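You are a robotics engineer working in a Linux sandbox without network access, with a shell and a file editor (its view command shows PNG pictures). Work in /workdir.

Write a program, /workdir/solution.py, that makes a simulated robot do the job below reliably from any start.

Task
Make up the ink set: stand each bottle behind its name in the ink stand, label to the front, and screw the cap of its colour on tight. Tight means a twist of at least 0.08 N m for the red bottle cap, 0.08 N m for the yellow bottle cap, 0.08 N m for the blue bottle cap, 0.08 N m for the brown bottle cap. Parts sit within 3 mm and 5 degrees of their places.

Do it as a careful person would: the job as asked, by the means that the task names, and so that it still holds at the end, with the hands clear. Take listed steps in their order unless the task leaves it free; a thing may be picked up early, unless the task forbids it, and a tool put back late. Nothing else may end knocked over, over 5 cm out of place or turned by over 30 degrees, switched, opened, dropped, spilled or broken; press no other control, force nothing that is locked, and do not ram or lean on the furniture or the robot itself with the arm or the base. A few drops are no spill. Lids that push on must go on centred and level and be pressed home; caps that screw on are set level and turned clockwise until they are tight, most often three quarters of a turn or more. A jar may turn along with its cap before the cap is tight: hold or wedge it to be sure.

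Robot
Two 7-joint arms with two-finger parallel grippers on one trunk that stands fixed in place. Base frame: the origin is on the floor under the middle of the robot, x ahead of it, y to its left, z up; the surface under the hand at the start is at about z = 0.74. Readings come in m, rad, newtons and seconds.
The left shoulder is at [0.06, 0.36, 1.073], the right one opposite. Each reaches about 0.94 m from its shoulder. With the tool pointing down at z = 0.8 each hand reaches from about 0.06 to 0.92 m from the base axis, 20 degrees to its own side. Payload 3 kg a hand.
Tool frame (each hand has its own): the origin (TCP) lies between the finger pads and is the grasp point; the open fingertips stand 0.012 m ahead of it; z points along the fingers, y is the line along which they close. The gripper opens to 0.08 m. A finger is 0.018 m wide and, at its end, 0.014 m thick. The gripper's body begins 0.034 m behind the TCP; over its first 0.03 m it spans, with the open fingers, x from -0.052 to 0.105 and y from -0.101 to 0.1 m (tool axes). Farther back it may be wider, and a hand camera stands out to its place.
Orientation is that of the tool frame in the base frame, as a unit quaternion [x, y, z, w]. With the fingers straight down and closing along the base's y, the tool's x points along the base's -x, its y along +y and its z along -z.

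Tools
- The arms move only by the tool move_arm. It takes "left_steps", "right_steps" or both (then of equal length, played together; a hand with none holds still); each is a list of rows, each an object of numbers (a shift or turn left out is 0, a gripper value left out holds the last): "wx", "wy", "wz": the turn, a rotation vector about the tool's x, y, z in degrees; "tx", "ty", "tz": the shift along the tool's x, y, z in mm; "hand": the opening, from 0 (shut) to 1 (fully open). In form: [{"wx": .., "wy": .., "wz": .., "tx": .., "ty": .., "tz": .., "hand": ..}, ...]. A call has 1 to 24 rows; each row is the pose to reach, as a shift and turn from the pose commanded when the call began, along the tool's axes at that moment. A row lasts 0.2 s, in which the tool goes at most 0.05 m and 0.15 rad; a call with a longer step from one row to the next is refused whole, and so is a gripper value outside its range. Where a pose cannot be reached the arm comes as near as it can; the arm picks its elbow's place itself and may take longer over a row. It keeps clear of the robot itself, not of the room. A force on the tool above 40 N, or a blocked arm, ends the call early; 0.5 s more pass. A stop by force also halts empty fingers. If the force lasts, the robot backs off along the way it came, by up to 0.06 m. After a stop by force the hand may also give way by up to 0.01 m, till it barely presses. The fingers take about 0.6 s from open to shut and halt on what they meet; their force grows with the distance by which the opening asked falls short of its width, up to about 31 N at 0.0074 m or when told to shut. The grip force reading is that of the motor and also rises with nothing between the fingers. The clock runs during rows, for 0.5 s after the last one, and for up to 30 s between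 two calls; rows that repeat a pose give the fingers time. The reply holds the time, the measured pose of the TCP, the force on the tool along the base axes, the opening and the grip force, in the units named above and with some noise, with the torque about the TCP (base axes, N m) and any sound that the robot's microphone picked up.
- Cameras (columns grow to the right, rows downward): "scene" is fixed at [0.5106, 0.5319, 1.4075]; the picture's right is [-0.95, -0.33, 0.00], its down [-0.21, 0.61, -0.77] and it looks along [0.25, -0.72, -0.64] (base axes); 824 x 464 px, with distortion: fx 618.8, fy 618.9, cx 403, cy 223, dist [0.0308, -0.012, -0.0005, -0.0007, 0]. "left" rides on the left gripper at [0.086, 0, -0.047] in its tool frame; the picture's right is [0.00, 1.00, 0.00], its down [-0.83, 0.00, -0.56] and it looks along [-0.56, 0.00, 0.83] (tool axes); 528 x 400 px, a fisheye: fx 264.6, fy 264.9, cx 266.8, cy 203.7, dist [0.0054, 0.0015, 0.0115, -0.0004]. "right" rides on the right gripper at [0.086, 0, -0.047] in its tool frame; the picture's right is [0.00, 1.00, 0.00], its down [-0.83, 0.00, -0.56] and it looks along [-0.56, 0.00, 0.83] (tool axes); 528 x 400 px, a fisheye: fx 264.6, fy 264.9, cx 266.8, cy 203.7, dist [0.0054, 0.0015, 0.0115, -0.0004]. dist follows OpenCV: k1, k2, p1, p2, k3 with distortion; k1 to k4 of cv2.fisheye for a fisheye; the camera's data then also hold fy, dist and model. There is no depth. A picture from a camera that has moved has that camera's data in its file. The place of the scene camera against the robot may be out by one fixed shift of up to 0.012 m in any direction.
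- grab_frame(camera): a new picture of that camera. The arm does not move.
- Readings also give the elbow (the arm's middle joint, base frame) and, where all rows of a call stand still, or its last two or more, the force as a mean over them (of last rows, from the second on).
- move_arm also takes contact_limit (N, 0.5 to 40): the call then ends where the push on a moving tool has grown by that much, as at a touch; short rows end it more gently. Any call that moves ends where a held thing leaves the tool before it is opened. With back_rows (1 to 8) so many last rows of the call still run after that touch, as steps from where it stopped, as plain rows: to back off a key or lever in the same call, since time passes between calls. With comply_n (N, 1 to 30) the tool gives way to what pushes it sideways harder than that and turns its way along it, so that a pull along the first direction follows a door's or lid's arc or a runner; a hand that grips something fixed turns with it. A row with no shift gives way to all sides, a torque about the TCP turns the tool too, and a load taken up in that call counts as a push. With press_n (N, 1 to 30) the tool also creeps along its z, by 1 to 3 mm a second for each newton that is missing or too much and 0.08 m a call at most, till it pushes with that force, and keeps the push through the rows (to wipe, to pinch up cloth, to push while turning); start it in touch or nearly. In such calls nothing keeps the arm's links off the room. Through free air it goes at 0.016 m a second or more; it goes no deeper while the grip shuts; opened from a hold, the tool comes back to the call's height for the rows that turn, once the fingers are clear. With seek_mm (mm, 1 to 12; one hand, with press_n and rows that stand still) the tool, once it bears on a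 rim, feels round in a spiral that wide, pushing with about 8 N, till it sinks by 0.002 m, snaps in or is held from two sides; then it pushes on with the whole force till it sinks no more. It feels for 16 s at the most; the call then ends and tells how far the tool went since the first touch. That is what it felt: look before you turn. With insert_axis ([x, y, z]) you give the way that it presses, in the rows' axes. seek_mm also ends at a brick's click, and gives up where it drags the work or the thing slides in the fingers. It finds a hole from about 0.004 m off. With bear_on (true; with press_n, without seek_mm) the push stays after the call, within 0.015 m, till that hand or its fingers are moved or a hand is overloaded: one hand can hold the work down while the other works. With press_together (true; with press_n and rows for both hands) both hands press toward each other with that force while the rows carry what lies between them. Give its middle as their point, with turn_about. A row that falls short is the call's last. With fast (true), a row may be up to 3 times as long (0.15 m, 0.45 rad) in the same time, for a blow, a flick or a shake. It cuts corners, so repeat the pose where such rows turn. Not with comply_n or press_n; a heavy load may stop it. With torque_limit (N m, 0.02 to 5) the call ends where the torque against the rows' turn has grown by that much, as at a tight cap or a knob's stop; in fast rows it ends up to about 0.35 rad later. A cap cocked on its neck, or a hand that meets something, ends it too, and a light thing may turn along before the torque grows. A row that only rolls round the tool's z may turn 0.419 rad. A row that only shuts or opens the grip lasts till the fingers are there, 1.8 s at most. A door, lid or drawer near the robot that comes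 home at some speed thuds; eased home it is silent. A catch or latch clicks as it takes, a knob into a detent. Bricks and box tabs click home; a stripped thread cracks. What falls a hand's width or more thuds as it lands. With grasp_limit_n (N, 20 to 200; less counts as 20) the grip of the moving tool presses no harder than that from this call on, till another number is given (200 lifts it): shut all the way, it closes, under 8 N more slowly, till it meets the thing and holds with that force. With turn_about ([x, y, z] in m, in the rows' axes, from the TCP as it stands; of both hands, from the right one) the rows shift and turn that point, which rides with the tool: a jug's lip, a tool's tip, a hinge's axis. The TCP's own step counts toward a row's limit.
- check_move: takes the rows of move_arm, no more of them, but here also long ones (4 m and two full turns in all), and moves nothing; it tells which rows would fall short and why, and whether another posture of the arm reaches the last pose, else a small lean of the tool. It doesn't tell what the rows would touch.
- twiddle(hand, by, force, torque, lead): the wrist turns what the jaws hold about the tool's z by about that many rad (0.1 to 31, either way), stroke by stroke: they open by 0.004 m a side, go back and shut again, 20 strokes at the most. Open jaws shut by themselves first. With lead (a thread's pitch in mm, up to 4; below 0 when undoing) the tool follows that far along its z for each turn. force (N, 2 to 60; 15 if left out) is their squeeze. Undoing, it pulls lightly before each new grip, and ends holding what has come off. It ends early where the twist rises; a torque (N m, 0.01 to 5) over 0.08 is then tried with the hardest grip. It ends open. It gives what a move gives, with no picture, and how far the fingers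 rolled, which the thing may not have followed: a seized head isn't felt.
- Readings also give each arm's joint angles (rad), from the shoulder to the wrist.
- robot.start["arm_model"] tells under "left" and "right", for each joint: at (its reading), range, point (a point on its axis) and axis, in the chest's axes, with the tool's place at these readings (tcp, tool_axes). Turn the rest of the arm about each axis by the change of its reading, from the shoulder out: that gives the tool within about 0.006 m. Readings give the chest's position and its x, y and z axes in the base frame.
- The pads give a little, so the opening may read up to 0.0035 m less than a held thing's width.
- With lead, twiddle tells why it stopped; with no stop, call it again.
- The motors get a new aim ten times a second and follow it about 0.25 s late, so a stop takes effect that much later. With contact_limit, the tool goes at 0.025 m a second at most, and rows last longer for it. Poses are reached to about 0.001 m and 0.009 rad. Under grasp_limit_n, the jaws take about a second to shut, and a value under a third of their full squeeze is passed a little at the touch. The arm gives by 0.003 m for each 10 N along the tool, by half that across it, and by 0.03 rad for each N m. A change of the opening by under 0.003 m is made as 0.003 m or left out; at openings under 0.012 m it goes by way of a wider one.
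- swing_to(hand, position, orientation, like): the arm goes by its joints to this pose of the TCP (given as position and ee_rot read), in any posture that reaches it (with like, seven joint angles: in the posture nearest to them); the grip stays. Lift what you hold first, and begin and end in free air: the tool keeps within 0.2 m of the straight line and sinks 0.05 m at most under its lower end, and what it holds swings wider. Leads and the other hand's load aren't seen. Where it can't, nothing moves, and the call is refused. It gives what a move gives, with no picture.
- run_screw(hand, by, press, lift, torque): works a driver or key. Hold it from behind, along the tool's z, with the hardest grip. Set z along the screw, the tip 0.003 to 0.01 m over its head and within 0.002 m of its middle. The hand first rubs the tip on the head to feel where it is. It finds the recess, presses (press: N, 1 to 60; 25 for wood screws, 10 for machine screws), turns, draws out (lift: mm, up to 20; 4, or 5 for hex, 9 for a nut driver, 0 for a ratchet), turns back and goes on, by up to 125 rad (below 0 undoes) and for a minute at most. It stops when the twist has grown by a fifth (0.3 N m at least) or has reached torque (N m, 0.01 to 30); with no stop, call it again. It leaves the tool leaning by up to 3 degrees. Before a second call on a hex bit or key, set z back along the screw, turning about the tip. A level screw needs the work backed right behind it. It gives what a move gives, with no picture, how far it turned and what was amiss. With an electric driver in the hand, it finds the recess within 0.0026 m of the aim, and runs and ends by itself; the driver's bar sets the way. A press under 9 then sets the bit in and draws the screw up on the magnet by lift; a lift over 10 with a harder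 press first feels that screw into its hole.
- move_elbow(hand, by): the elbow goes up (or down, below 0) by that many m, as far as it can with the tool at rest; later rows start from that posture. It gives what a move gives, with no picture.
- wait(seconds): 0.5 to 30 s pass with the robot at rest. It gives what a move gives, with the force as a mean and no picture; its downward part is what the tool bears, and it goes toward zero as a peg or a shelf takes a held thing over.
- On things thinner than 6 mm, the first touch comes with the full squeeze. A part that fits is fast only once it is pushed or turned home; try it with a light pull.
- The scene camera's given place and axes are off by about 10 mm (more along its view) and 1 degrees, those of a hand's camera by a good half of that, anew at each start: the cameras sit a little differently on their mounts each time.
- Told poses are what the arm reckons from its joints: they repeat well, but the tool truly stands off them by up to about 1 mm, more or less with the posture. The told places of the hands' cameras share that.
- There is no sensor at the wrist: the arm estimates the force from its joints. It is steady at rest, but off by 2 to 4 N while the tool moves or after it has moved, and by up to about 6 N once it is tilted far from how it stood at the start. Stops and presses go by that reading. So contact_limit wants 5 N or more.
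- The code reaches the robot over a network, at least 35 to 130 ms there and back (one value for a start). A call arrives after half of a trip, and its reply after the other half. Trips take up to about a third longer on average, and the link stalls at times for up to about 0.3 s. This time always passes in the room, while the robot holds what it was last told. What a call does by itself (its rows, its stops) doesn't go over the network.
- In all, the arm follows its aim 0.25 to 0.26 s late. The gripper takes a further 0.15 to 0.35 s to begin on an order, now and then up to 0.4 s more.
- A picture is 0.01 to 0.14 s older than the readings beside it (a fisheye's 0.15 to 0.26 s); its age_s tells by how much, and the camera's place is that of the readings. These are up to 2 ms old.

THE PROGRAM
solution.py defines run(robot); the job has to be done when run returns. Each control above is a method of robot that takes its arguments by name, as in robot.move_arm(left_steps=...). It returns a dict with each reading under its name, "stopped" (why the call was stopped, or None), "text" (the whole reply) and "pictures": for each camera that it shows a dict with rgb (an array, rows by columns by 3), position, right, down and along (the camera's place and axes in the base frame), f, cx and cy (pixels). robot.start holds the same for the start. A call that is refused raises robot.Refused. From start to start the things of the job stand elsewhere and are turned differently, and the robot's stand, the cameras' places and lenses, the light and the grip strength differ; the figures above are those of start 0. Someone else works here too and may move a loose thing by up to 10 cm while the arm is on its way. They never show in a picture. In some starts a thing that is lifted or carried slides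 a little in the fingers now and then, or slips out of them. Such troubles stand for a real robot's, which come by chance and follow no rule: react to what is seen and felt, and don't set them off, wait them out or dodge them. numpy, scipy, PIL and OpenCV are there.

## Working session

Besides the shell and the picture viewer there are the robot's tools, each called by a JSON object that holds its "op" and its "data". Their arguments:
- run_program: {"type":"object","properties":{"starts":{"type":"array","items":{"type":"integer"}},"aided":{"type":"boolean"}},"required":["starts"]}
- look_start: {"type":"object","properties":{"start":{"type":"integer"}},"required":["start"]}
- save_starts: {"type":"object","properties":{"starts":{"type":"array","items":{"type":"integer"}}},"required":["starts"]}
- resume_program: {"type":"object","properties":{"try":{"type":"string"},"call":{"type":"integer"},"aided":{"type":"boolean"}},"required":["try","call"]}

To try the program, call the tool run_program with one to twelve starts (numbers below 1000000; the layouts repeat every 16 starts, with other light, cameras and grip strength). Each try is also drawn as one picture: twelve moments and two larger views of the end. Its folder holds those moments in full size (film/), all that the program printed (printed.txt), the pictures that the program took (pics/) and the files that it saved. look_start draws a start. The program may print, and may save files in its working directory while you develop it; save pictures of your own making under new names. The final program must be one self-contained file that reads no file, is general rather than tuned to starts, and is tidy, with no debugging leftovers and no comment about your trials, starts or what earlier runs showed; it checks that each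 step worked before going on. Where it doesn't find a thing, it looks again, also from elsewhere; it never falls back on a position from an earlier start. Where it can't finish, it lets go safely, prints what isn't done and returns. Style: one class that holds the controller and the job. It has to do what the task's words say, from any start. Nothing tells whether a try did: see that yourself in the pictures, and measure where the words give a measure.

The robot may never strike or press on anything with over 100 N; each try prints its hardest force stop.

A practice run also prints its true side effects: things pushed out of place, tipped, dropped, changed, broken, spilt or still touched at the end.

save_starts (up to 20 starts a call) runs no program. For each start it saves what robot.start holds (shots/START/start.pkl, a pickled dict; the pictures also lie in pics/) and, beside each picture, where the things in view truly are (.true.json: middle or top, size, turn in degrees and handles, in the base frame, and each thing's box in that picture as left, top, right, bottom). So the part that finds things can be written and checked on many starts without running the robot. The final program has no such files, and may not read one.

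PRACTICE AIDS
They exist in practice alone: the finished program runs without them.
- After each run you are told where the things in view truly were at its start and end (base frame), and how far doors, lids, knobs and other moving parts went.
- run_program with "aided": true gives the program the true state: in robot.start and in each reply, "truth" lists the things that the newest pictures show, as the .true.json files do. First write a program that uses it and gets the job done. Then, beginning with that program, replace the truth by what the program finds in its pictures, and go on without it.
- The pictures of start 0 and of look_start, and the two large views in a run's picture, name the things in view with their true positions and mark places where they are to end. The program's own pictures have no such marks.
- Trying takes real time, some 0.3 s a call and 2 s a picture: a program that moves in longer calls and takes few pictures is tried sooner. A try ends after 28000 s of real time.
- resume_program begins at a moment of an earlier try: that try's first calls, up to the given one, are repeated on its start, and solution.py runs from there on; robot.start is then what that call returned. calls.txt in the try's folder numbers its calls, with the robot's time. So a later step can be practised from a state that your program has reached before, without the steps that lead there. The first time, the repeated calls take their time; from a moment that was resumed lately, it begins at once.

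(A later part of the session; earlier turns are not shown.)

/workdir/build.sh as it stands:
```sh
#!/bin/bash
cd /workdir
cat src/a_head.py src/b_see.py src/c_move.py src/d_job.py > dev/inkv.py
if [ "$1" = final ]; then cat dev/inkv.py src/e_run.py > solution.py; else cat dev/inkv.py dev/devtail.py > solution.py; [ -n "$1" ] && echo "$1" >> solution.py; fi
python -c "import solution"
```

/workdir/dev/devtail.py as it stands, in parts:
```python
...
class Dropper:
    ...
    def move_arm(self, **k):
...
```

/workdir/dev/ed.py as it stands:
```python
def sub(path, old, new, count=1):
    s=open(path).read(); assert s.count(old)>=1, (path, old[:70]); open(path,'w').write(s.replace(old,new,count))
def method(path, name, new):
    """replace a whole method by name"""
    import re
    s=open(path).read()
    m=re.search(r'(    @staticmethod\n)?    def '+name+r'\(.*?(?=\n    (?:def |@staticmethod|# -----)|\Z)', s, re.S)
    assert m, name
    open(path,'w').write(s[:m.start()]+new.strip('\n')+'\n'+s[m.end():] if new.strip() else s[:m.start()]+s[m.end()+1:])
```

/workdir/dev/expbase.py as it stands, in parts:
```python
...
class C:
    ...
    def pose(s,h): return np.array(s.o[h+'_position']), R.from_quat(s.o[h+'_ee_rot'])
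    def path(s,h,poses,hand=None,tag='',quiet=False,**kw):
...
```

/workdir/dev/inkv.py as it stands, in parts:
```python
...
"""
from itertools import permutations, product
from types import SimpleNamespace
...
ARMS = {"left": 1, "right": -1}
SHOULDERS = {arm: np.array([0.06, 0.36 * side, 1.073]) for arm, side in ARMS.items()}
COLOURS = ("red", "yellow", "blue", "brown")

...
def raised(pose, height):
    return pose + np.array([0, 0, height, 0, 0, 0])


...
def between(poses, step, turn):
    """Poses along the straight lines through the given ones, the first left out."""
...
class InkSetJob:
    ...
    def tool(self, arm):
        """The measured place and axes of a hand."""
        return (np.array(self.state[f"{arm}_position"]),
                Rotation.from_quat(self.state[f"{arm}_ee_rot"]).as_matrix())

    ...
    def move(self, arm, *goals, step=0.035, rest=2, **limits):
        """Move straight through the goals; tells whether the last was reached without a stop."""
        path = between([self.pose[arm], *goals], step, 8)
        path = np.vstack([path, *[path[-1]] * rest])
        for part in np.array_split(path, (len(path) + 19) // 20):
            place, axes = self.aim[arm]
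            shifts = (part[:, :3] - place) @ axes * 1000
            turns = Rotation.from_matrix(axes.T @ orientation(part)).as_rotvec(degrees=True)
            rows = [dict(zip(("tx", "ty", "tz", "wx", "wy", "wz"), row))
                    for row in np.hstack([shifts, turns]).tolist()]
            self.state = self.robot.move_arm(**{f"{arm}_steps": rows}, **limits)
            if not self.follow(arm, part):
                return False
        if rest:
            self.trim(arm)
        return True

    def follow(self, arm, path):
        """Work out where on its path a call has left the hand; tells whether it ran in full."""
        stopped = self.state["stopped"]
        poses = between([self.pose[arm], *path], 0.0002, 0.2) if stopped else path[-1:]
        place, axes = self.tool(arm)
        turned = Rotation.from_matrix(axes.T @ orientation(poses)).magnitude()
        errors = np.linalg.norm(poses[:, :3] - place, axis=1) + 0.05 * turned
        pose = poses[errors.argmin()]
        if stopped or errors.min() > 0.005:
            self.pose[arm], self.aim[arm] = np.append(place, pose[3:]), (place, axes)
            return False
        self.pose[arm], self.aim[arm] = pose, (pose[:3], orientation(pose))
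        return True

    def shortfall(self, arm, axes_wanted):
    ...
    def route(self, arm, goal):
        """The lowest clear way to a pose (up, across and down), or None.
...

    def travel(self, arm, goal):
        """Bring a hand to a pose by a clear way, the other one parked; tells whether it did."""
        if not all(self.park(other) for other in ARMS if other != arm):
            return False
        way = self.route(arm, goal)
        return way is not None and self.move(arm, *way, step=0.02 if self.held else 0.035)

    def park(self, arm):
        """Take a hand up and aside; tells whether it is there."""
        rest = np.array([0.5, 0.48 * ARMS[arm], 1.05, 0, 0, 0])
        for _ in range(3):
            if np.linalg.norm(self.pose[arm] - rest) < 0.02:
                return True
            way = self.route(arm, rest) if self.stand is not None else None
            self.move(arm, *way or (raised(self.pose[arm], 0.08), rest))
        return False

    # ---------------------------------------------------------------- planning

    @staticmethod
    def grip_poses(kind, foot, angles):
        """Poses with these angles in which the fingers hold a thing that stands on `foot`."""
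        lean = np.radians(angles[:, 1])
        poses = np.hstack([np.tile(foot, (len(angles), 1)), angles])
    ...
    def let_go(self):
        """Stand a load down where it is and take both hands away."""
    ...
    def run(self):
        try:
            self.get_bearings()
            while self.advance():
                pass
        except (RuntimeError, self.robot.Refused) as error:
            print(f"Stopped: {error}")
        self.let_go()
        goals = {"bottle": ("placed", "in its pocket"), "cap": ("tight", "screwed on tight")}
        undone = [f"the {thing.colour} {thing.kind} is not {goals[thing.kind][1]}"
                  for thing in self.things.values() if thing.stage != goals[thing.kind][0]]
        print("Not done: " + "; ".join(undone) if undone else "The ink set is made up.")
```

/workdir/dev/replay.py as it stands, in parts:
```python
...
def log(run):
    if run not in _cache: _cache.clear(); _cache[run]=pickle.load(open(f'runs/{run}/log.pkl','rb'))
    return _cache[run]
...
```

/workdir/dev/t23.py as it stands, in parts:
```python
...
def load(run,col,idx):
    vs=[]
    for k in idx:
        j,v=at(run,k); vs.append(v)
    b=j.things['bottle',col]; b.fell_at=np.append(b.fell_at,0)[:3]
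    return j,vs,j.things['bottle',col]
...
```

```bash
cd /workdir && ./build.sh && cat > dev/t30.py <<'E'
import sys,glob; sys.path.insert(0,'dev')
from replay import *
import pickle
rows=[]
for r in sorted(glob.glob('runs/02[0127]_*')):
    try: L=pickle.load(open(r+'/log.pkl','rb'))
    except Exception as e: continue
    for i,(arm,o,s) in enumerate(L):
        p=pickle.loads(s['snap'])['pose'][arm]
        rows.append((r[5:],i,arm,p,np.array(s[arm+'_joint angles']),np.array(s[arm+'_elbow'])))
pickle.dump(rows,open('/tmp/post.pkl','wb'))
print(len(rows))
E
python dev/t30.py; python - <<'E'
import pickle,numpy as np
np.set_printoptions(precision=2,suppress=True,linewidth=200)
s=pickle.load(open('/workdir/shots/0/start.pkl','rb'))
for arm in ('left','right'):
    print([j['range'] for j in s['arm_model'][arm]['joints']] if 'joints' in s['arm_model'][arm] else s['arm_model'][arm])
rows=pickle.load(open('/tmp/post.pkl','rb'))
for r in rows:
    if r[0]=='027_start300' and r[1]>=55 or (abs(r[4][0])>1.6 or r[5][2]<1.12): print(r[0],r[1],r[2],r[3],r[4],r[5])
E
```

```text
2485
{'at': [0.37577, 0.04259, 0.08203, 2.16665, -0.00419, 0.93323, 0.46007], 'range': [[-2.86234, 2.86234], [-1.72788, 1.72788], [-2.86234, 2.86234], [0.10472, 3.03687], [-2.86234, 2.86234], [-0.57596, 3.12414], [-3.64774, 2.07694]], 'point': [[0.06, 0.36, 0.0], [0.06, 0.36, 0.0], [0.0725, 0.3551, 0.3157], [0.1464, 0.3186, 0.3122], [0.4669, 0.1601, 0.1497], [0.4669, 0.1601, 0.1497], [0.5457, 0.121, 0.0426]], 'axis': [[0.0, 0.0, -1.0], [0.367, 0.9302, 0.0], [-0.0396, 0.0156, -0.9991], [0.442, 0.897, -0.0035], [-0.7195, 0.3568, 0.5958], [0.4442, 0.8959, -0.0001], [0.0007, -0.0002, 1.0]], 'slides': [False, False, False, False, False, False, False], 'tcp': [0.5456, 0.121, -0.0574], 'tool_axes': [[-1.0, 0.0002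, 0.0007], [0.0002, 1.0, 0.0002], [-0.0007, 0.0002, -1.0]]}
{'at': [0.00122, -0.20473, 0.07819, 2.34345, 0.01937, 1.00182, 0.0672], 'range': [[-2.86234, 2.86234], [-1.72788, 1.72788], [-2.86234, 2.86234], [0.10472, 3.03687], [-2.86234, 2.86234], [-0.57596, 3.12414], [-3.64774, 2.07694]], 'point': [[0.06, -0.36, 0.0], [0.06, -0.36, 0.0], [-0.0042, -0.3601, 0.3094], [0.0763, -0.3535, 0.3261], [0.4434, -0.3271, 0.1889], [0.4434, -0.3271, 0.1889], [0.5312, -0.3211, 0.082]], 'axis': [[0.0, 0.0, 1.0], [-0.0013, 1.0, 0.0], [-0.2032, -0.0003, 0.9791], [-0.0777, 0.9968, -0.0159], [0.8408, 0.057, -0.5383], [-0.0674, 0.9977, 0.0004], [0.0005, 0.0004, -1.0]], 'slides': [False, False, False, False, False, False, False], 'tcp': [0.5313, -0.3211, -0.018], 'tool_axes': [[-1.0, -0.0002, -0.0005], [-0.0002, 1.0, 0.0004], [0.0005, 0.0004, -1.0]]}
021_start103 26 left [  0.83  -0.05   0.86 -30.74  26.78   0.  ] [ 0.47  1.19  0.04  0.89 -0.01  0.6  -0.05] [0.35 0.21 1.11]
021_start103 27 left [  0.83  -0.05   0.85 -30.86  26.78   0.  ] [ 0.46  1.19  0.04  0.9  -0.02  0.58 -0.06] [0.35 0.21 1.11]
021_start103 37 left [ 0.83  0.06  0.85 30.   15.    0.  ] [ 0.52  1.19 -0.23  0.81 -0.    1.01  0.98] [0.35 0.21 1.12]
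021_start103 43 right [ 0.83 -0.05  0.85 70.   15.    0.  ] [ 0.21  1.19  0.3   0.81 -0.09  0.99 -0.88] [ 0.37 -0.27  1.12]
021_start89 30 left [ 0.73 -0.1   0.85 20.55  7.95  0.  ] [ 0.7   1.18 -0.18  0.8   0.06  1.09  0.97] [0.32 0.16 1.12]
021_start91 128 left [  0.64  -0.2    0.78 -40.     8.     0.  ] [ 0.67  1.19  0.16  0.97 -0.2   0.86  0.15] [0.3  0.15 1.12]
021_start91 129 left [  0.64  -0.2    0.76 -40.     8.     0.  ] [ 0.68  1.24  0.15  0.94 -0.21  0.83  0.15] [0.3  0.15 1.1 ]
021_start93 57 left [  0.63  -0.18   0.78 -40.     0.     0.  ] [ 0.61  1.21  0.27  0.92 -0.3   1.04  0.17] [0.31 0.16 1.11]
021_start93 58 left [  0.63  -0.18   0.75 -40.     0.     0.  ] [ 0.62  1.27  0.27  0.87 -0.29  1.04  0.15] [0.31 0.15 1.09]
021_start96 49 right [ 0.83 -0.15  0.84 19.9   0.11  0.  ] [ 0.14  1.19  0.28  0.78 -0.28  1.19  0.  ] [ 0.38 -0.29  1.12]
021_start96 50 right [ 0.83 -0.15  0.85 80.    0.    0.  ] [ 0.11  1.21  0.38  0.75 -0.38  1.24 -1.02] [ 0.38 -0.29  1.11]
021_start96 56 right [ 0.83 -0.04  0.85 60.   15.    0.  ] [ 0.17  1.2   0.4   0.84 -0.24  0.95 -0.64] [ 0.37 -0.27  1.12]
021_start98 48 left [ 0.83  0.06  0.85 30.   15.    0.  ] [ 0.54  1.18 -0.25  0.82  0.02  1.    0.96] [0.35 0.21 1.12]
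021_start98 54 right [ 0.83 -0.05  0.85 70.   15.    0.  ] [ 0.22  1.19  0.28  0.81 -0.06  0.99 -0.89] [ 0.37 -0.27  1.12]
022_start200 55 left [  0.67  -0.16   0.78 -40.     8.     0.  ] [ 0.58  1.19  0.21  0.98 -0.26  0.85  0.1 ] [0.32 0.17 1.12]
022_start200 56 left [  0.67  -0.16   0.76 -40.     8.     0.  ] [ 0.58  1.25  0.21  0.94 -0.26  0.84  0.1 ] [0.32 0.17 1.1 ]
022_start203 57 left [  0.64  -0.2    0.78 -40.     8.     0.  ] [ 0.67  1.19  0.18  0.98 -0.22  0.85  0.15] [0.31 0.15 1.12]
022_start203 58 left [  0.64  -0.2    0.76 -40.     8.     0.  ] [ 0.68  1.26  0.17  0.91 -0.22  0.85  0.16] [0.31 0.15 1.09]
022_start204 18 left [ 0.88  0.11  0.86 -0.83 21.09  0.  ] [ 0.33  1.18 -0.02  0.85 -0.13  0.76  0.38] [0.37 0.26 1.12]
022_start204 19 left [ 0.88  0.11  0.85 -1.36 21.09  0.  ] [ 0.32  1.2  -0.02  0.84 -0.13  0.76  0.37] [0.37 0.26 1.11]
022_start204 22 left [   0.78    0.04    0.81 -124.72    0.      0.  ] [ 0.25  1.23  0.35  0.83 -0.36  1.14 -1.65] [0.37 0.25 1.11]
022_start204 27 left [  0.88   0.06   0.86 -30.14  27.11   0.  ] [ 0.23  1.22  0.23  0.85 -0.16  0.62 -0.15] [0.37 0.27 1.11]
022_start204 28 left [  0.88   0.06   0.85 -30.29  27.11   0.  ] [ 0.23  1.24  0.23  0.84 -0.16  0.62 -0.17] [0.37 0.27 1.1 ]
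022_start204 36 left [  0.88   0.01   0.86 -19.2   39.     0.  ] [ 0.43  1.25 -0.03  0.88 -0.09  0.34  0.16] [0.36 0.23 1.09]
022_start204 37 left [  0.88   0.01   0.85 -18.25  39.     0.  ] [ 0.43  1.25 -0.05  0.89 -0.09  0.33  0.19] [0.36 0.23 1.09]
022_start204 45 right [ 0.88 -0.05  0.86 18.95 33.24  0.  ] [ 0.29  1.18  0.12  0.96 -0.23  0.43  0.16] [ 0.37 -0.26  1.12]
022_start204 46 right [ 0.88 -0.05  0.85 18.91 33.24  0.  ] [ 0.3   1.19  0.11  0.96 -0.23  0.42  0.16] [ 0.37 -0.26  1.11]
022_start204 50 right [   0.88    0.      0.85   20.02   38.86 -180.  ] [ 0.18  1.38  0.53  0.75 -0.89  0.47 -2.7 ] [ 0.37 -0.26  1.06]
022_start204 51 left [ 0.88  0.01  0.85  0.   44.    0.  ] [ 0.59  1.29 -0.35  0.87 -0.2   0.35  0.78] [0.35 0.2  1.09]
022_start204 52 left [  0.88   0.     0.85 -20.    44.     0.  ] [ 0.34  1.25  0.1   0.93 -0.39  0.21  0.32] [0.36 0.25 1.1 ]
022_start204 53 left [ 0.88  0.    0.85  0.   44.    0.  ] [ 0.55  1.27 -0.26  0.87 -0.36  0.36  0.84] [0.35 0.21 1.09]
022_start204 54 left [  0.88   0.     0.85 -20.    44.     0.  ] [ 0.31  1.25  0.14  0.93 -0.48  0.21  0.38] [0.37 0.25 1.09]
022_start204 58 right [   0.88   -0.05    0.85   19.78   33.18 -180.  ] [ 0.03  1.31  0.64  0.9  -0.94  0.56 -2.74] [ 0.38 -0.3   1.09]
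022_start204 60 right [  0.88  -0.05   0.85 -10.    44.     0.  ] [ 0.62  1.23 -0.42  0.98 -0.27  0.39  0.99] [ 0.34 -0.2   1.11]
022_start204 61 left [  0.7   -0.22   0.82 -40.    27.   180.  ] [ 0.45  1.32  0.56  0.87 -0.8   0.63 -2.78] [0.33 0.18 1.08]
022_start204 62 left [  0.7   -0.22   0.78 -40.    27.   180.  ] [ 0.48  1.4   0.54  0.81 -0.8   0.61 -2.8 ] [0.33 0.17 1.06]
022_start204 63 left [  0.7   -0.22   0.76 -40.    27.   180.  ] [ 0.51  1.48  0.54  0.71 -0.79  0.61 -2.83] [0.32 0.17 1.03]
022_start204 64 left [  0.88   0.11   0.85 -20.13  26.92 180.  ] [-0.02  1.22  0.55  0.99 -0.71  0.6  -2.92] [0.38 0.32 1.12]
022_start204 65 left [ 0.88  0.11  0.85 20.   27.    0.  ] [ 0.47  1.2  -0.26  0.87 -0.11  0.74  0.83] [0.36 0.23 1.11]
022_start204 69 right [ 0.82 -0.14  0.76 20.    8.    0.  ] [ 0.27  1.19  0.01  1.04  0.    0.78 -0.08] [ 0.37 -0.27  1.12]
022_start204 70 right [ 0.78 -0.01  0.77 19.73  8.13  0.  ] [ 0.46  1.18 -0.    1.01 -0.02  0.82  0.12] [ 0.35 -0.22  1.12]
022_start204 74 left [  0.88   0.06   0.85 -30.27  26.86 180.  ] [ 0.17  1.28  0.38  0.8  -0.36  0.65 -3.24] [0.37 0.28 1.09]
022_start204 75 left [ 0.88  0.06  0.85 10.   33.    0.  ] [ 0.65  1.28 -0.54  0.86  0.22  0.61  0.62] [0.34 0.2  1.1 ]
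022_start204 76 left [  0.88   0.06   0.85 -10.    33.     0.  ] [ 0.65  1.24 -0.5   0.97  0.53  0.47  0.02] [0.34 0.2  1.11]
022_start205 51 left [  0.63  -0.18   0.78 -40.     0.     0.  ] [ 0.64  1.2   0.22  0.93 -0.24  1.03  0.15] [0.31 0.15 1.11]
022_start205 52 left [  0.63  -0.18   0.75 -40.     0.     0.  ] [ 0.64  1.26  0.22  0.89 -0.24  1.02  0.14] [0.31 0.15 1.09]
022_start207 122 right [ 0.78  0.01  0.85 90.    8.    0.  ] [ 0.18  1.21  0.57  0.83 -0.45  1.14 -1.  ] [ 0.37 -0.26  1.12]
022_start208 24 left [  0.83   0.01   0.85 -19.79  15.14   0.  ] [ 0.47  1.2  -0.09  0.79  0.07  0.89  0.06] [0.35 0.22 1.11]
022_start208 25 left [  0.83   0.01   0.85 -19.62  15.14   0.  ] [ 0.47  1.21 -0.09  0.79  0.07  0.88  0.07] [0.35 0.22 1.11]
022_start208 47 right [ 0.83 -0.15  0.84 20.08 -0.11  0.  ] [ 0.18  1.22  0.21  0.73 -0.22  1.22 -0.02] [ 0.38 -0.28  1.11]
022_start208 54 right [ 0.83 -0.04  0.85 60.   15.    0.  ] [ 0.17  1.2   0.39  0.84 -0.23  0.95 -0.64] [ 0.37 -0.27  1.12]
022_start208 60 right [ 0.83 -0.09  0.85 70.    8.    0.  ] [ 0.16  1.2   0.33  0.78 -0.23  1.11 -0.85] [ 0.37 -0.28  1.12]
022_start208 65 right [ 0.83  0.01  0.84 29.8  21.07  0.  ] [ 0.35  1.18  0.18  0.9  -0.19  0.71 -0.01] [ 0.36 -0.24  1.12]
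022_start210 44 left [  0.83   0.06   0.84 -20.     8.15   0.  ] [ 0.4   1.19 -0.04  0.79  0.03  1.02  0.02] [0.36 0.24 1.11]
022_start210 45 left [ 0.83  0.06  0.85 30.   15.    0.  ] [ 0.55  1.19 -0.28  0.82  0.05  1.    0.96] [0.35 0.21 1.12]
022_start210 51 right [ 0.83 -0.05  0.85 70.   15.    0.  ] [ 0.21  1.19  0.29  0.81 -0.08  0.99 -0.88] [ 0.37 -0.27  1.12]
022_start210 63 left [ 0.83  0.    0.85 10.   21.    0.  ] [ 0.59  1.18 -0.26  0.87  0.    0.82  0.7 ] [0.34 0.2  1.12]
027_start300 15 left [ 0.88  0.11  0.86  0.8  20.9   0.  ] [ 0.36  1.18 -0.09  0.86 -0.05  0.76  0.39] [0.36 0.25 1.12]
027_start300 16 left [ 0.88  0.11  0.85  2.57 20.91  0.  ] [ 0.37  1.2  -0.11  0.84 -0.06  0.77  0.43] [0.36 0.25 1.11]
027_start300 19 left [   0.78    0.04    0.81 -124.75    0.      0.  ] [ 0.28  1.22  0.3   0.83 -0.32  1.13 -1.66] [0.36 0.25 1.11]
027_start300 24 left [  0.88   0.06   0.86 -30.09  26.73   0.  ] [ 0.26  1.22  0.17  0.83 -0.09  0.64 -0.19] [0.37 0.26 1.1 ]
027_start300 25 left [  0.88   0.06   0.85 -30.05  26.73   0.  ] [ 0.26  1.23  0.17  0.84 -0.09  0.62 -0.19] [0.37 0.26 1.1 ]
027_start300 33 left [  0.88   0.01   0.86 -20.4   39.07   0.  ] [ 0.43  1.24 -0.04  0.89 -0.04  0.33  0.11] [0.36 0.23 1.1 ]
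027_start300 34 left [  0.88   0.01   0.85 -19.31  39.07   0.  ] [ 0.44  1.26 -0.06  0.88 -0.04  0.33  0.14] [0.36 0.23 1.09]
027_start300 42 right [ 0.88 -0.05  0.85 19.66 27.05  0.  ] [ 0.28  1.23  0.17  0.81 -0.23  0.64  0.11] [ 0.37 -0.26  1.1 ]
027_start300 43 right [ 0.88 -0.05  0.85 19.1  27.05  0.  ] [ 0.29  1.25  0.15  0.79 -0.23  0.64  0.14] [ 0.37 -0.25  1.09]
027_start300 47 left [  0.88   0.     0.85 -20.22  39.16 180.  ] [ 0.3   1.29  0.19  0.84 -0.43  0.36 -2.85] [0.37 0.25 1.08]
027_start300 48 left [ 0.88  0.01  0.85  0.   44.    0.  ] [ 0.79  1.41 -0.75  0.85  0.51  0.39  0.45] [0.33 0.17 1.07]
027_start300 49 left [  0.88   0.01   0.85 -20.    44.     0.  ] [ 0.59  1.28 -0.3   0.92  0.5   0.21 -0.18] [0.34 0.2  1.09]
027_start300 51 left [  0.7   -0.22   0.82 -40.    27.   180.  ] [ 0.79  1.2  -0.1   0.97  0.11  0.5  -3.14] [0.29 0.13 1.11]
027_start300 52 left [  0.7   -0.22   0.78 -40.    27.   180.  ] [ 0.79  1.3  -0.09  0.87  0.1   0.5  -3.13] [0.3  0.13 1.08]
027_start300 53 left [  0.7   -0.22   0.76 -40.    27.   180.  ] [ 0.78  1.39 -0.09  0.78  0.09  0.5  -3.12] [0.3  0.14 1.05]
027_start300 55 left [ 0.88  0.11  0.85 20.   27.    0.  ] [ 0.73  1.37 -0.89  0.83  0.67  0.82  0.56] [0.34 0.19 1.08]
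027_start300 56 left [ 0.88  0.11  0.85  0.   27.    0.  ] [ 0.71  1.26 -0.72  0.99  0.74  0.65  0.08] [0.34 0.19 1.11]
027_start300 57 right [   0.81   -0.09    0.82  -20.     44.   -180.  ] [ 0.41  0.97 -0.05  1.37 -1.19  0.49 -1.4 ] [ 0.34 -0.24  1.18]
027_start300 58 right [   0.81   -0.09    0.78  -20.     44.   -180.  ] [ 0.42  1.04 -0.07  1.32 -1.21  0.46 -1.36] [ 0.35 -0.24  1.16]
027_start300 59 right [   0.81   -0.09    0.76  -20.     44.   -180.  ] [ 0.43  1.11 -0.09  1.27 -1.23  0.45 -1.31] [ 0.35 -0.23  1.14]
027_start300 60 right [   0.88   -0.05    0.84   19.49   44.16 -180.  ] [ 0.07  1.26  0.43  0.99 -1.    0.25 -2.53] [ 0.38 -0.3   1.1 ]
027_start300 61 right [ 0.88 -0.05  0.85 10.   44.    0.  ] [ 0.43  1.16 -0.13  1.09 -0.36  0.15  0.58] [ 0.36 -0.24  1.12]
027_start300 62 right [  0.88  -0.05   0.85 -10.    44.     0.  ] [ 0.82  1.34 -0.77  1.    0.36  0.38  0.67] [ 0.32 -0.17  1.09]
027_start300 63 right [ 0.83 -0.14  0.82 20.    8.    0.  ] [ 0.47  1.09 -0.32  1.09  0.38  0.87 -0.24] [ 0.35 -0.24  1.15]
027_start300 64 right [ 0.83 -0.14  0.78 20.    8.    0.  ] [ 0.46  1.16 -0.3   1.06  0.38  0.83 -0.24] [ 0.36 -0.24  1.13]
027_start300 65 right [ 0.83 -0.14  0.76 20.    8.    0.  ] [ 0.45  1.22 -0.29  1.02  0.38  0.81 -0.24] [ 0.36 -0.24  1.11]
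027_start300 66 right [ 0.78 -0.01  0.77 19.33  8.11  0.  ] [ 0.63  1.2  -0.29  1.    0.33  0.84 -0.01] [ 0.34 -0.19  1.11]
027_start300 67 left [  0.78  -0.01   0.82 -30.    27.   180.  ] [ 2.86 -1.52 -1.89  1.28 -1.69  0.87 -2.57] [0.39 0.37 1.06]
027_start300 68 left [  0.78  -0.01   0.78 -30.    27.   180.  ] [ 2.86 -1.62 -1.85  1.24 -1.78  0.88 -2.58] [0.38 0.37 1.03]
027_start300 69 left [  0.78  -0.01   0.76 -30.    27.   180.  ] [ 2.86 -1.72 -1.78  1.22 -1.89  0.9  -2.59] [0.38 0.37 1.01]
027_start301 56 left [  0.63  -0.18   0.78 -40.     0.     0.  ] [ 0.62  1.2   0.24  0.93 -0.27  1.03  0.15] [0.31 0.15 1.11]
027_start301 57 left [  0.63  -0.18   0.75 -40.     0.     0.  ] [ 0.63  1.26  0.24  0.89 -0.26  1.02  0.14] [0.31 0.15 1.09]
027_start304 54 right [ 0.83 -0.15  0.84 19.46  0.11  0.  ] [ 0.16  1.19  0.25  0.77 -0.25  1.2   0.01] [ 0.38 -0.29  1.11]
027_start304 55 right [ 0.83 -0.15  0.85 80.    0.    0.  ] [ 0.11  1.19  0.36  0.77 -0.35  1.22 -1.02] [ 0.38 -0.3   1.12]
027_start304 61 right [ 0.83 -0.04  0.85 60.   15.    0.  ] [ 0.14  1.2   0.46  0.85 -0.3   0.95 -0.62] [ 0.37 -0.28  1.12]
027_start304 67 right [ 0.83 -0.1   0.85 70.    8.    0.  ] [ 0.14  1.2   0.38  0.79 -0.27  1.11 -0.84] [ 0.37 -0.29  1.12]
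027_start304 72 right [ 0.83  0.01  0.85 29.31 20.9   0.  ] [ 0.33  1.19  0.22  0.9  -0.23  0.72  0.02] [ 0.36 -0.24  1.12]
027_start306 45 left [ 0.83  0.06  0.85 30.   15.    0.  ] [ 0.6   1.21 -0.41  0.81  0.19  1.    0.91] [0.34 0.2  1.11]
027_start306 51 right [ 0.83 -0.05  0.85 70.   15.    0.  ] [ 0.22  1.2   0.28  0.79 -0.07  1.   -0.89] [ 0.37 -0.27  1.11]
027_start306 57 left [ 0.83  0.11  0.85 40.    8.    0.  ] [ 0.54  1.2  -0.43  0.81  0.31  1.12  0.95] [0.35 0.22 1.12]
027_start306 63 left [ 0.83  0.    0.85 10.   21.    0.  ] [ 0.65  1.21 -0.38  0.85  0.15  0.83  0.65] [0.34 0.19 1.11]
027_start309 51 left [  0.69  -0.14   0.76 -40.     8.     0.  ] [ 0.61  1.23  0.12  0.96 -0.14  0.82  0.02] [0.32 0.17 1.1 ]
027_start311 28 left [  0.83  -0.05   0.86 -30.15  27.29   0.  ] [ 0.46  1.18  0.05  0.9  -0.04  0.58 -0.04] [0.35 0.21 1.12]
027_start311 29 left [  0.83  -0.05   0.85 -29.65  27.29   0.  ] [ 0.46  1.2   0.05  0.89 -0.04  0.58 -0.02] [0.35 0.21 1.11]
027_start311 39 left [ 0.83  0.06  0.85 30.   15.    0.  ] [ 0.5   1.19 -0.19  0.79 -0.04  1.02  0.98] [0.35 0.22 1.12]
027_start311 45 right [ 0.83 -0.05  0.85 70.   15.    0.  ] [ 0.19  1.2   0.34  0.81 -0.13  0.99 -0.86] [ 0.37 -0.27  1.11]
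027_start311 51 left [ 0.83  0.    0.85 10.   21.    0.  ] [ 0.53  1.18 -0.12  0.86 -0.15  0.83  0.76] [0.34 0.21 1.12]
```

```bash
cd /workdir && sed -n 568,590p runs/027_start300/calls.txt | tr '\n' ';' ; cat > solution.py <<'E'
import numpy as np
def run(robot):
    s=robot.start
    for arm,side in (("left",1),("right",-1)):
        print(arm, s[arm+"_position"], s[arm+"_joint angles"], s[arm+"_elbow"])
    for k in range(2):
        o=robot.swing_to(hand="left",position=[0.5,0.48,1.05],orientation=[0,1,0,0],like=[-0.27,-0.3,0,2.4,0,1.0,-0.27])
        print(o["text"])
    o=robot.move_arm(left_steps=[{"tz":0}]*3)
    print(o["t"],o["left_position"],o["left_ee_rot"],o["left_joint angles"])
E
```

```text
568 846.0 s move_arm;569 846.1 s grab_frame;570 847.2 s move_arm;571 850.6 s move_arm;572 850.6 s grab_frame;573 851.8 s move_arm;574 854.8 s move_arm;575 855.5 s move_arm;576 856.5 s move_arm;577 858.0 s move_arm;578 859.0 s move_arm;579 862.0 s move_arm;580 864.9 s move_arm;581 869.0 s move_arm;582 873.0 s move_arm;583 873.0 s grab_frame;584 875.3 s move_arm;585 875.4 s grab_frame;586 877.5 s move_arm;587 879.5 s move_arm;588 879.5 s grab_frame;589 880.7 s move_arm;590 882.9 s move_arm;
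```

{"op": "resume_program", "data": {"try": "027_start300", "call": 577}}

```text
start 300: the program ran to its end; ended at 864 s after 3 calls; force stops 0; side effects: none; picture: runs/029_start300/film.png
truly, at the start (base frame, m): madder ink bottle middle [0.72, 0.286, 0.775], turned -82.0 degrees; weld ink bottle middle [0.784, 0.037, 0.775], turned 145.0 degrees; woad ink bottle middle [0.706, 0.167, 0.775], turned 29.0 degrees; walnut ink bottle middle [0.82, 0.186, 0.775], turned -58.0 degrees; red bottle cap middle [0.698, -0.221, 0.748], turned -116.0 degrees; yellow bottle cap middle [0.825, -0.143, 0.748], turned -105.0 degrees; blue bottle cap middle [0.702, -0.061, 0.748], turned -105.0 degrees; brown bottle cap middle [0.809, -0.09, 0.748], turned -110.0 degrees
truly, at the end (base frame, m): madder ink bottle middle [0.88, 0.108, 0.783], turned -92.0 degrees; weld ink bottle middle [0.88, 0.056, 0.783], turned -91.0 degrees; woad ink bottle middle [0.88, 0.004, 0.783], turned -92.0 degrees; walnut ink bottle middle [0.88, -0.048, 0.783], turned -92.0 degrees; red bottle cap middle [0.88, 0.108, 0.813], turned -99.0 degrees; yellow bottle cap middle [0.779, -0.008, 0.748], turned -105.0 degrees; blue bottle cap middle [0.88, 0.004, 0.813], turned -97.0 degrees; brown bottle cap middle [0.88, -0.048, 0.813], turned -72.0 degrees; ink stand middle [0.88, 0.03, 0.754], turned -90.0 degrees; ink set leaflet middle [1.066, 0.079, 0.873], turned -94.0 degrees; pine brush head middle [0.9, 0.378, 0.786], turned -90.0 degrees; brush yoke middle [0.77, 0.47, 0.745], turned -87.0 degrees; hemp brush head middle [0.9, 0.419, 0.786], turned -90.0 degrees
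left [0.4996, 0.4794, 1.0494] [1.873, 0.438, -2.197, 2.393, 0.405, 1.049, -0.579] [0.097, 0.254, 1.3802]
right [0.7794, -0.0076, 0.7843] [0.627, 1.173, -0.284, 1.018, 0.318, 0.85, -0.009] [0.3349, -0.1899, 1.1221]
t: 862.5
left_position: [0.4994, 0.48, 1.0501]
left_ee_rot: [0.0, 1.0, -0.001, 0.0]
left_ft_force: [-3.1, -0.9, 1.3]
left_wrist_torque: [0.08, -0.38, -0.01]
left_opening: 0.0367
left_grasp_force: 0.1
left_joint angles: [-0.293, -0.251, 0.024, 2.405, 0.01, 0.988, -0.276]
left_elbow: [0.0621, 0.3582, 1.4]
right_position: [0.7794, -0.0074, 0.7845]
right_ee_rot: [-0.171, 0.983, 0.012, 0.069]
right_ft_force: [-0.9, -0.9, 0.1]
right_wrist_torque: [0.11, -0.18, -0.07]
right_opening: 0.0457
right_grasp_force: 0.1
right_joint angles: [0.627, 1.173, -0.284, 1.016, 0.318, 0.85, -0.009]
right_elbow: [0.3349, -0.1899, 1.1221]
chest position: [-0.0002, -0.0001, 1.0731]
chest axes: [[1.0, 0.0, 0.0001], [0.0, 1.0, 0.0], [-0.0001, 0.0, 1.0]]
t: 863.3
left_position: [0.4996, 0.4799, 1.0501]
left_ee_rot: [0.001, 1.0, -0.001, 0.0]
left_ft_force: [-3.0, -0.8, 1.4]
left_wrist_torque: [0.08, -0.37, -0.02]
left_opening: 0.0367
left_grasp_force: 0.1
left_joint angles: [-0.291, -0.251, 0.024, 2.403, 0.01, 0.988, -0.276]
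left_elbow: [0.062, 0.3589, 1.4]
right_position: [0.7795, -0.0074, 0.7845]
right_ee_rot: [-0.171, 0.983, 0.012, 0.069]
right_ft_force: [-0.9, -0.9, 0.1]
right_wrist_torque: [0.1, -0.18, -0.08]
right_opening: 0.0457
right_grasp_force: 0.1
right_joint angles: [0.627, 1.173, -0.284, 1.016, 0.318, 0.85, -0.009]
right_elbow: [0.3349, -0.1899, 1.1221]
chest position: [-0.0001, -0.0001, 1.0731]
chest axes: [[1.0, 0.0, 0.0], [0.0, 1.0, 0.0], [0.0, 0.0, 1.0]]
864.4 [0.4996, 0.4799, 1.0501] [0.001, 1.0, -0.001, 0.0] [-0.291, -0.251, 0.024, 2.403, 0.01, 0.988, -0.276]
```

```bash
cd /workdir && python - <<'E'
import sys; sys.path.insert(0,'dev')
from ed import *
sub('src/a_head.py','from itertools import permutations, product','from contextlib import suppress\nfrom itertools import permutations, product')
sub('src/a_head.py','COLOURS = (','REST_JOINTS = [-0.29, -0.25, 0, 2.4, 0, 1, -0.29]\nCOLOURS = (')
sub('src/c_move.py','''            rows = [dict(zip(("tx", "ty", "tz", "wx", "wy", "wz"), row))
                    for row in np.hstack([shifts, turns]).tolist()]
''','''            steps = np.hstack([shifts, turns])
            # A hand that a stop has left turned off its path needs extra rows to get back to it.
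            lead = np.linspace(0, steps[0], int(np.linalg.norm(turns[0]) / 8.5) + 2)[1:-1]
            rows = [dict(zip(("tx", "ty", "tz", "wx", "wy", "wz"), row))
                    for row in np.vstack([lead, steps]).tolist()]
''')
method('src/c_move.py','follow','''
    def follow(self, arm, path):
        """Work out where on its path a call has left the hand; tells whether it ran in full."""
        place, axes = self.tool(arm)
        poses = between([self.pose[arm], *path], 0.002, 0.2)
        turned = Rotation.from_matrix(axes.T @ orientation(poses)).magnitude()
        errors = np.linalg.norm(poses[:, :3] - place, axis=1) + 0.05 * turned
        if self.state["stopped"] or errors[-1] > 0.005:
            self.pose[arm] = np.append(place, poses[errors.argmin(), 3:])
            self.aim[arm] = place, axes
            return False
        self.pose[arm], self.aim[arm] = path[-1], (path[-1, :3], orientation(path[-1]))
        return True
''')
method('src/c_move.py','travel','''
    def travel(self, arm, goal):
        """Bring a hand to a pose by a clear way, the other one parked; tells whether it did."""
        twisted = abs(self.state[f"{arm}_joint angles"][2]) > 1.3 and not self.held
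        if not all(self.park(other) for other in ARMS if other != arm or twisted):
            return False
        way = self.route(arm, goal)
        return way is not None and self.move(arm, *way, step=0.02 if self.held else 0.035)
''')
method('src/c_move.py','park','''
    def park(self, arm):
        """Take a hand up and aside, and untwist its arm; tells whether it is there."""
        rest = np.array([0.5, 0.48 * ARMS[arm], 1.05, 0, 0, 0])
        for _ in range(3):
            if np.linalg.norm(self.pose[arm] - rest) < 0.02:
                return True
            way = self.route(arm, rest) if self.stand is not None else None
            self.move(arm, *way or (raised(self.pose[arm], 0.08), rest))
            if np.linalg.norm((self.pose[arm] - rest)[:3]) < 0.15:
                with suppress(self.robot.Refused):
                    self.state = self.robot.swing_to(hand=arm, position=rest[:3].tolist(),
                                                     orientation=[0, 1, 0, 0], like=REST_JOINTS)
                    self.follow(arm, rest[None])
        return False
''')
sub('src/d_job.py','''        self.let_go()
        goals''','''        with suppress(self.robot.Refused):
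            self.let_go()
        goals''')
E
./build.sh && awk 'length>100' dev/inkv.py; grep -n "self.pose\[arm\]\[.*\] *[+-]\?= " src/*.py; python - <<'E'
import sys,time; sys.path.insert(0,'/workdir/dev')
from inkv import *
t=time.time(); p=between([np.array([.5,.48,1.05,0,0,0]),np.array([.8,0,.8,-30,27,180])],0.002,0.2); Rotation.from_matrix(np.eye(3)@orientation(p)).magnitude(); print(len(p),time.time()-t)
E
```

```text
1186 0.0023109912872314453
```

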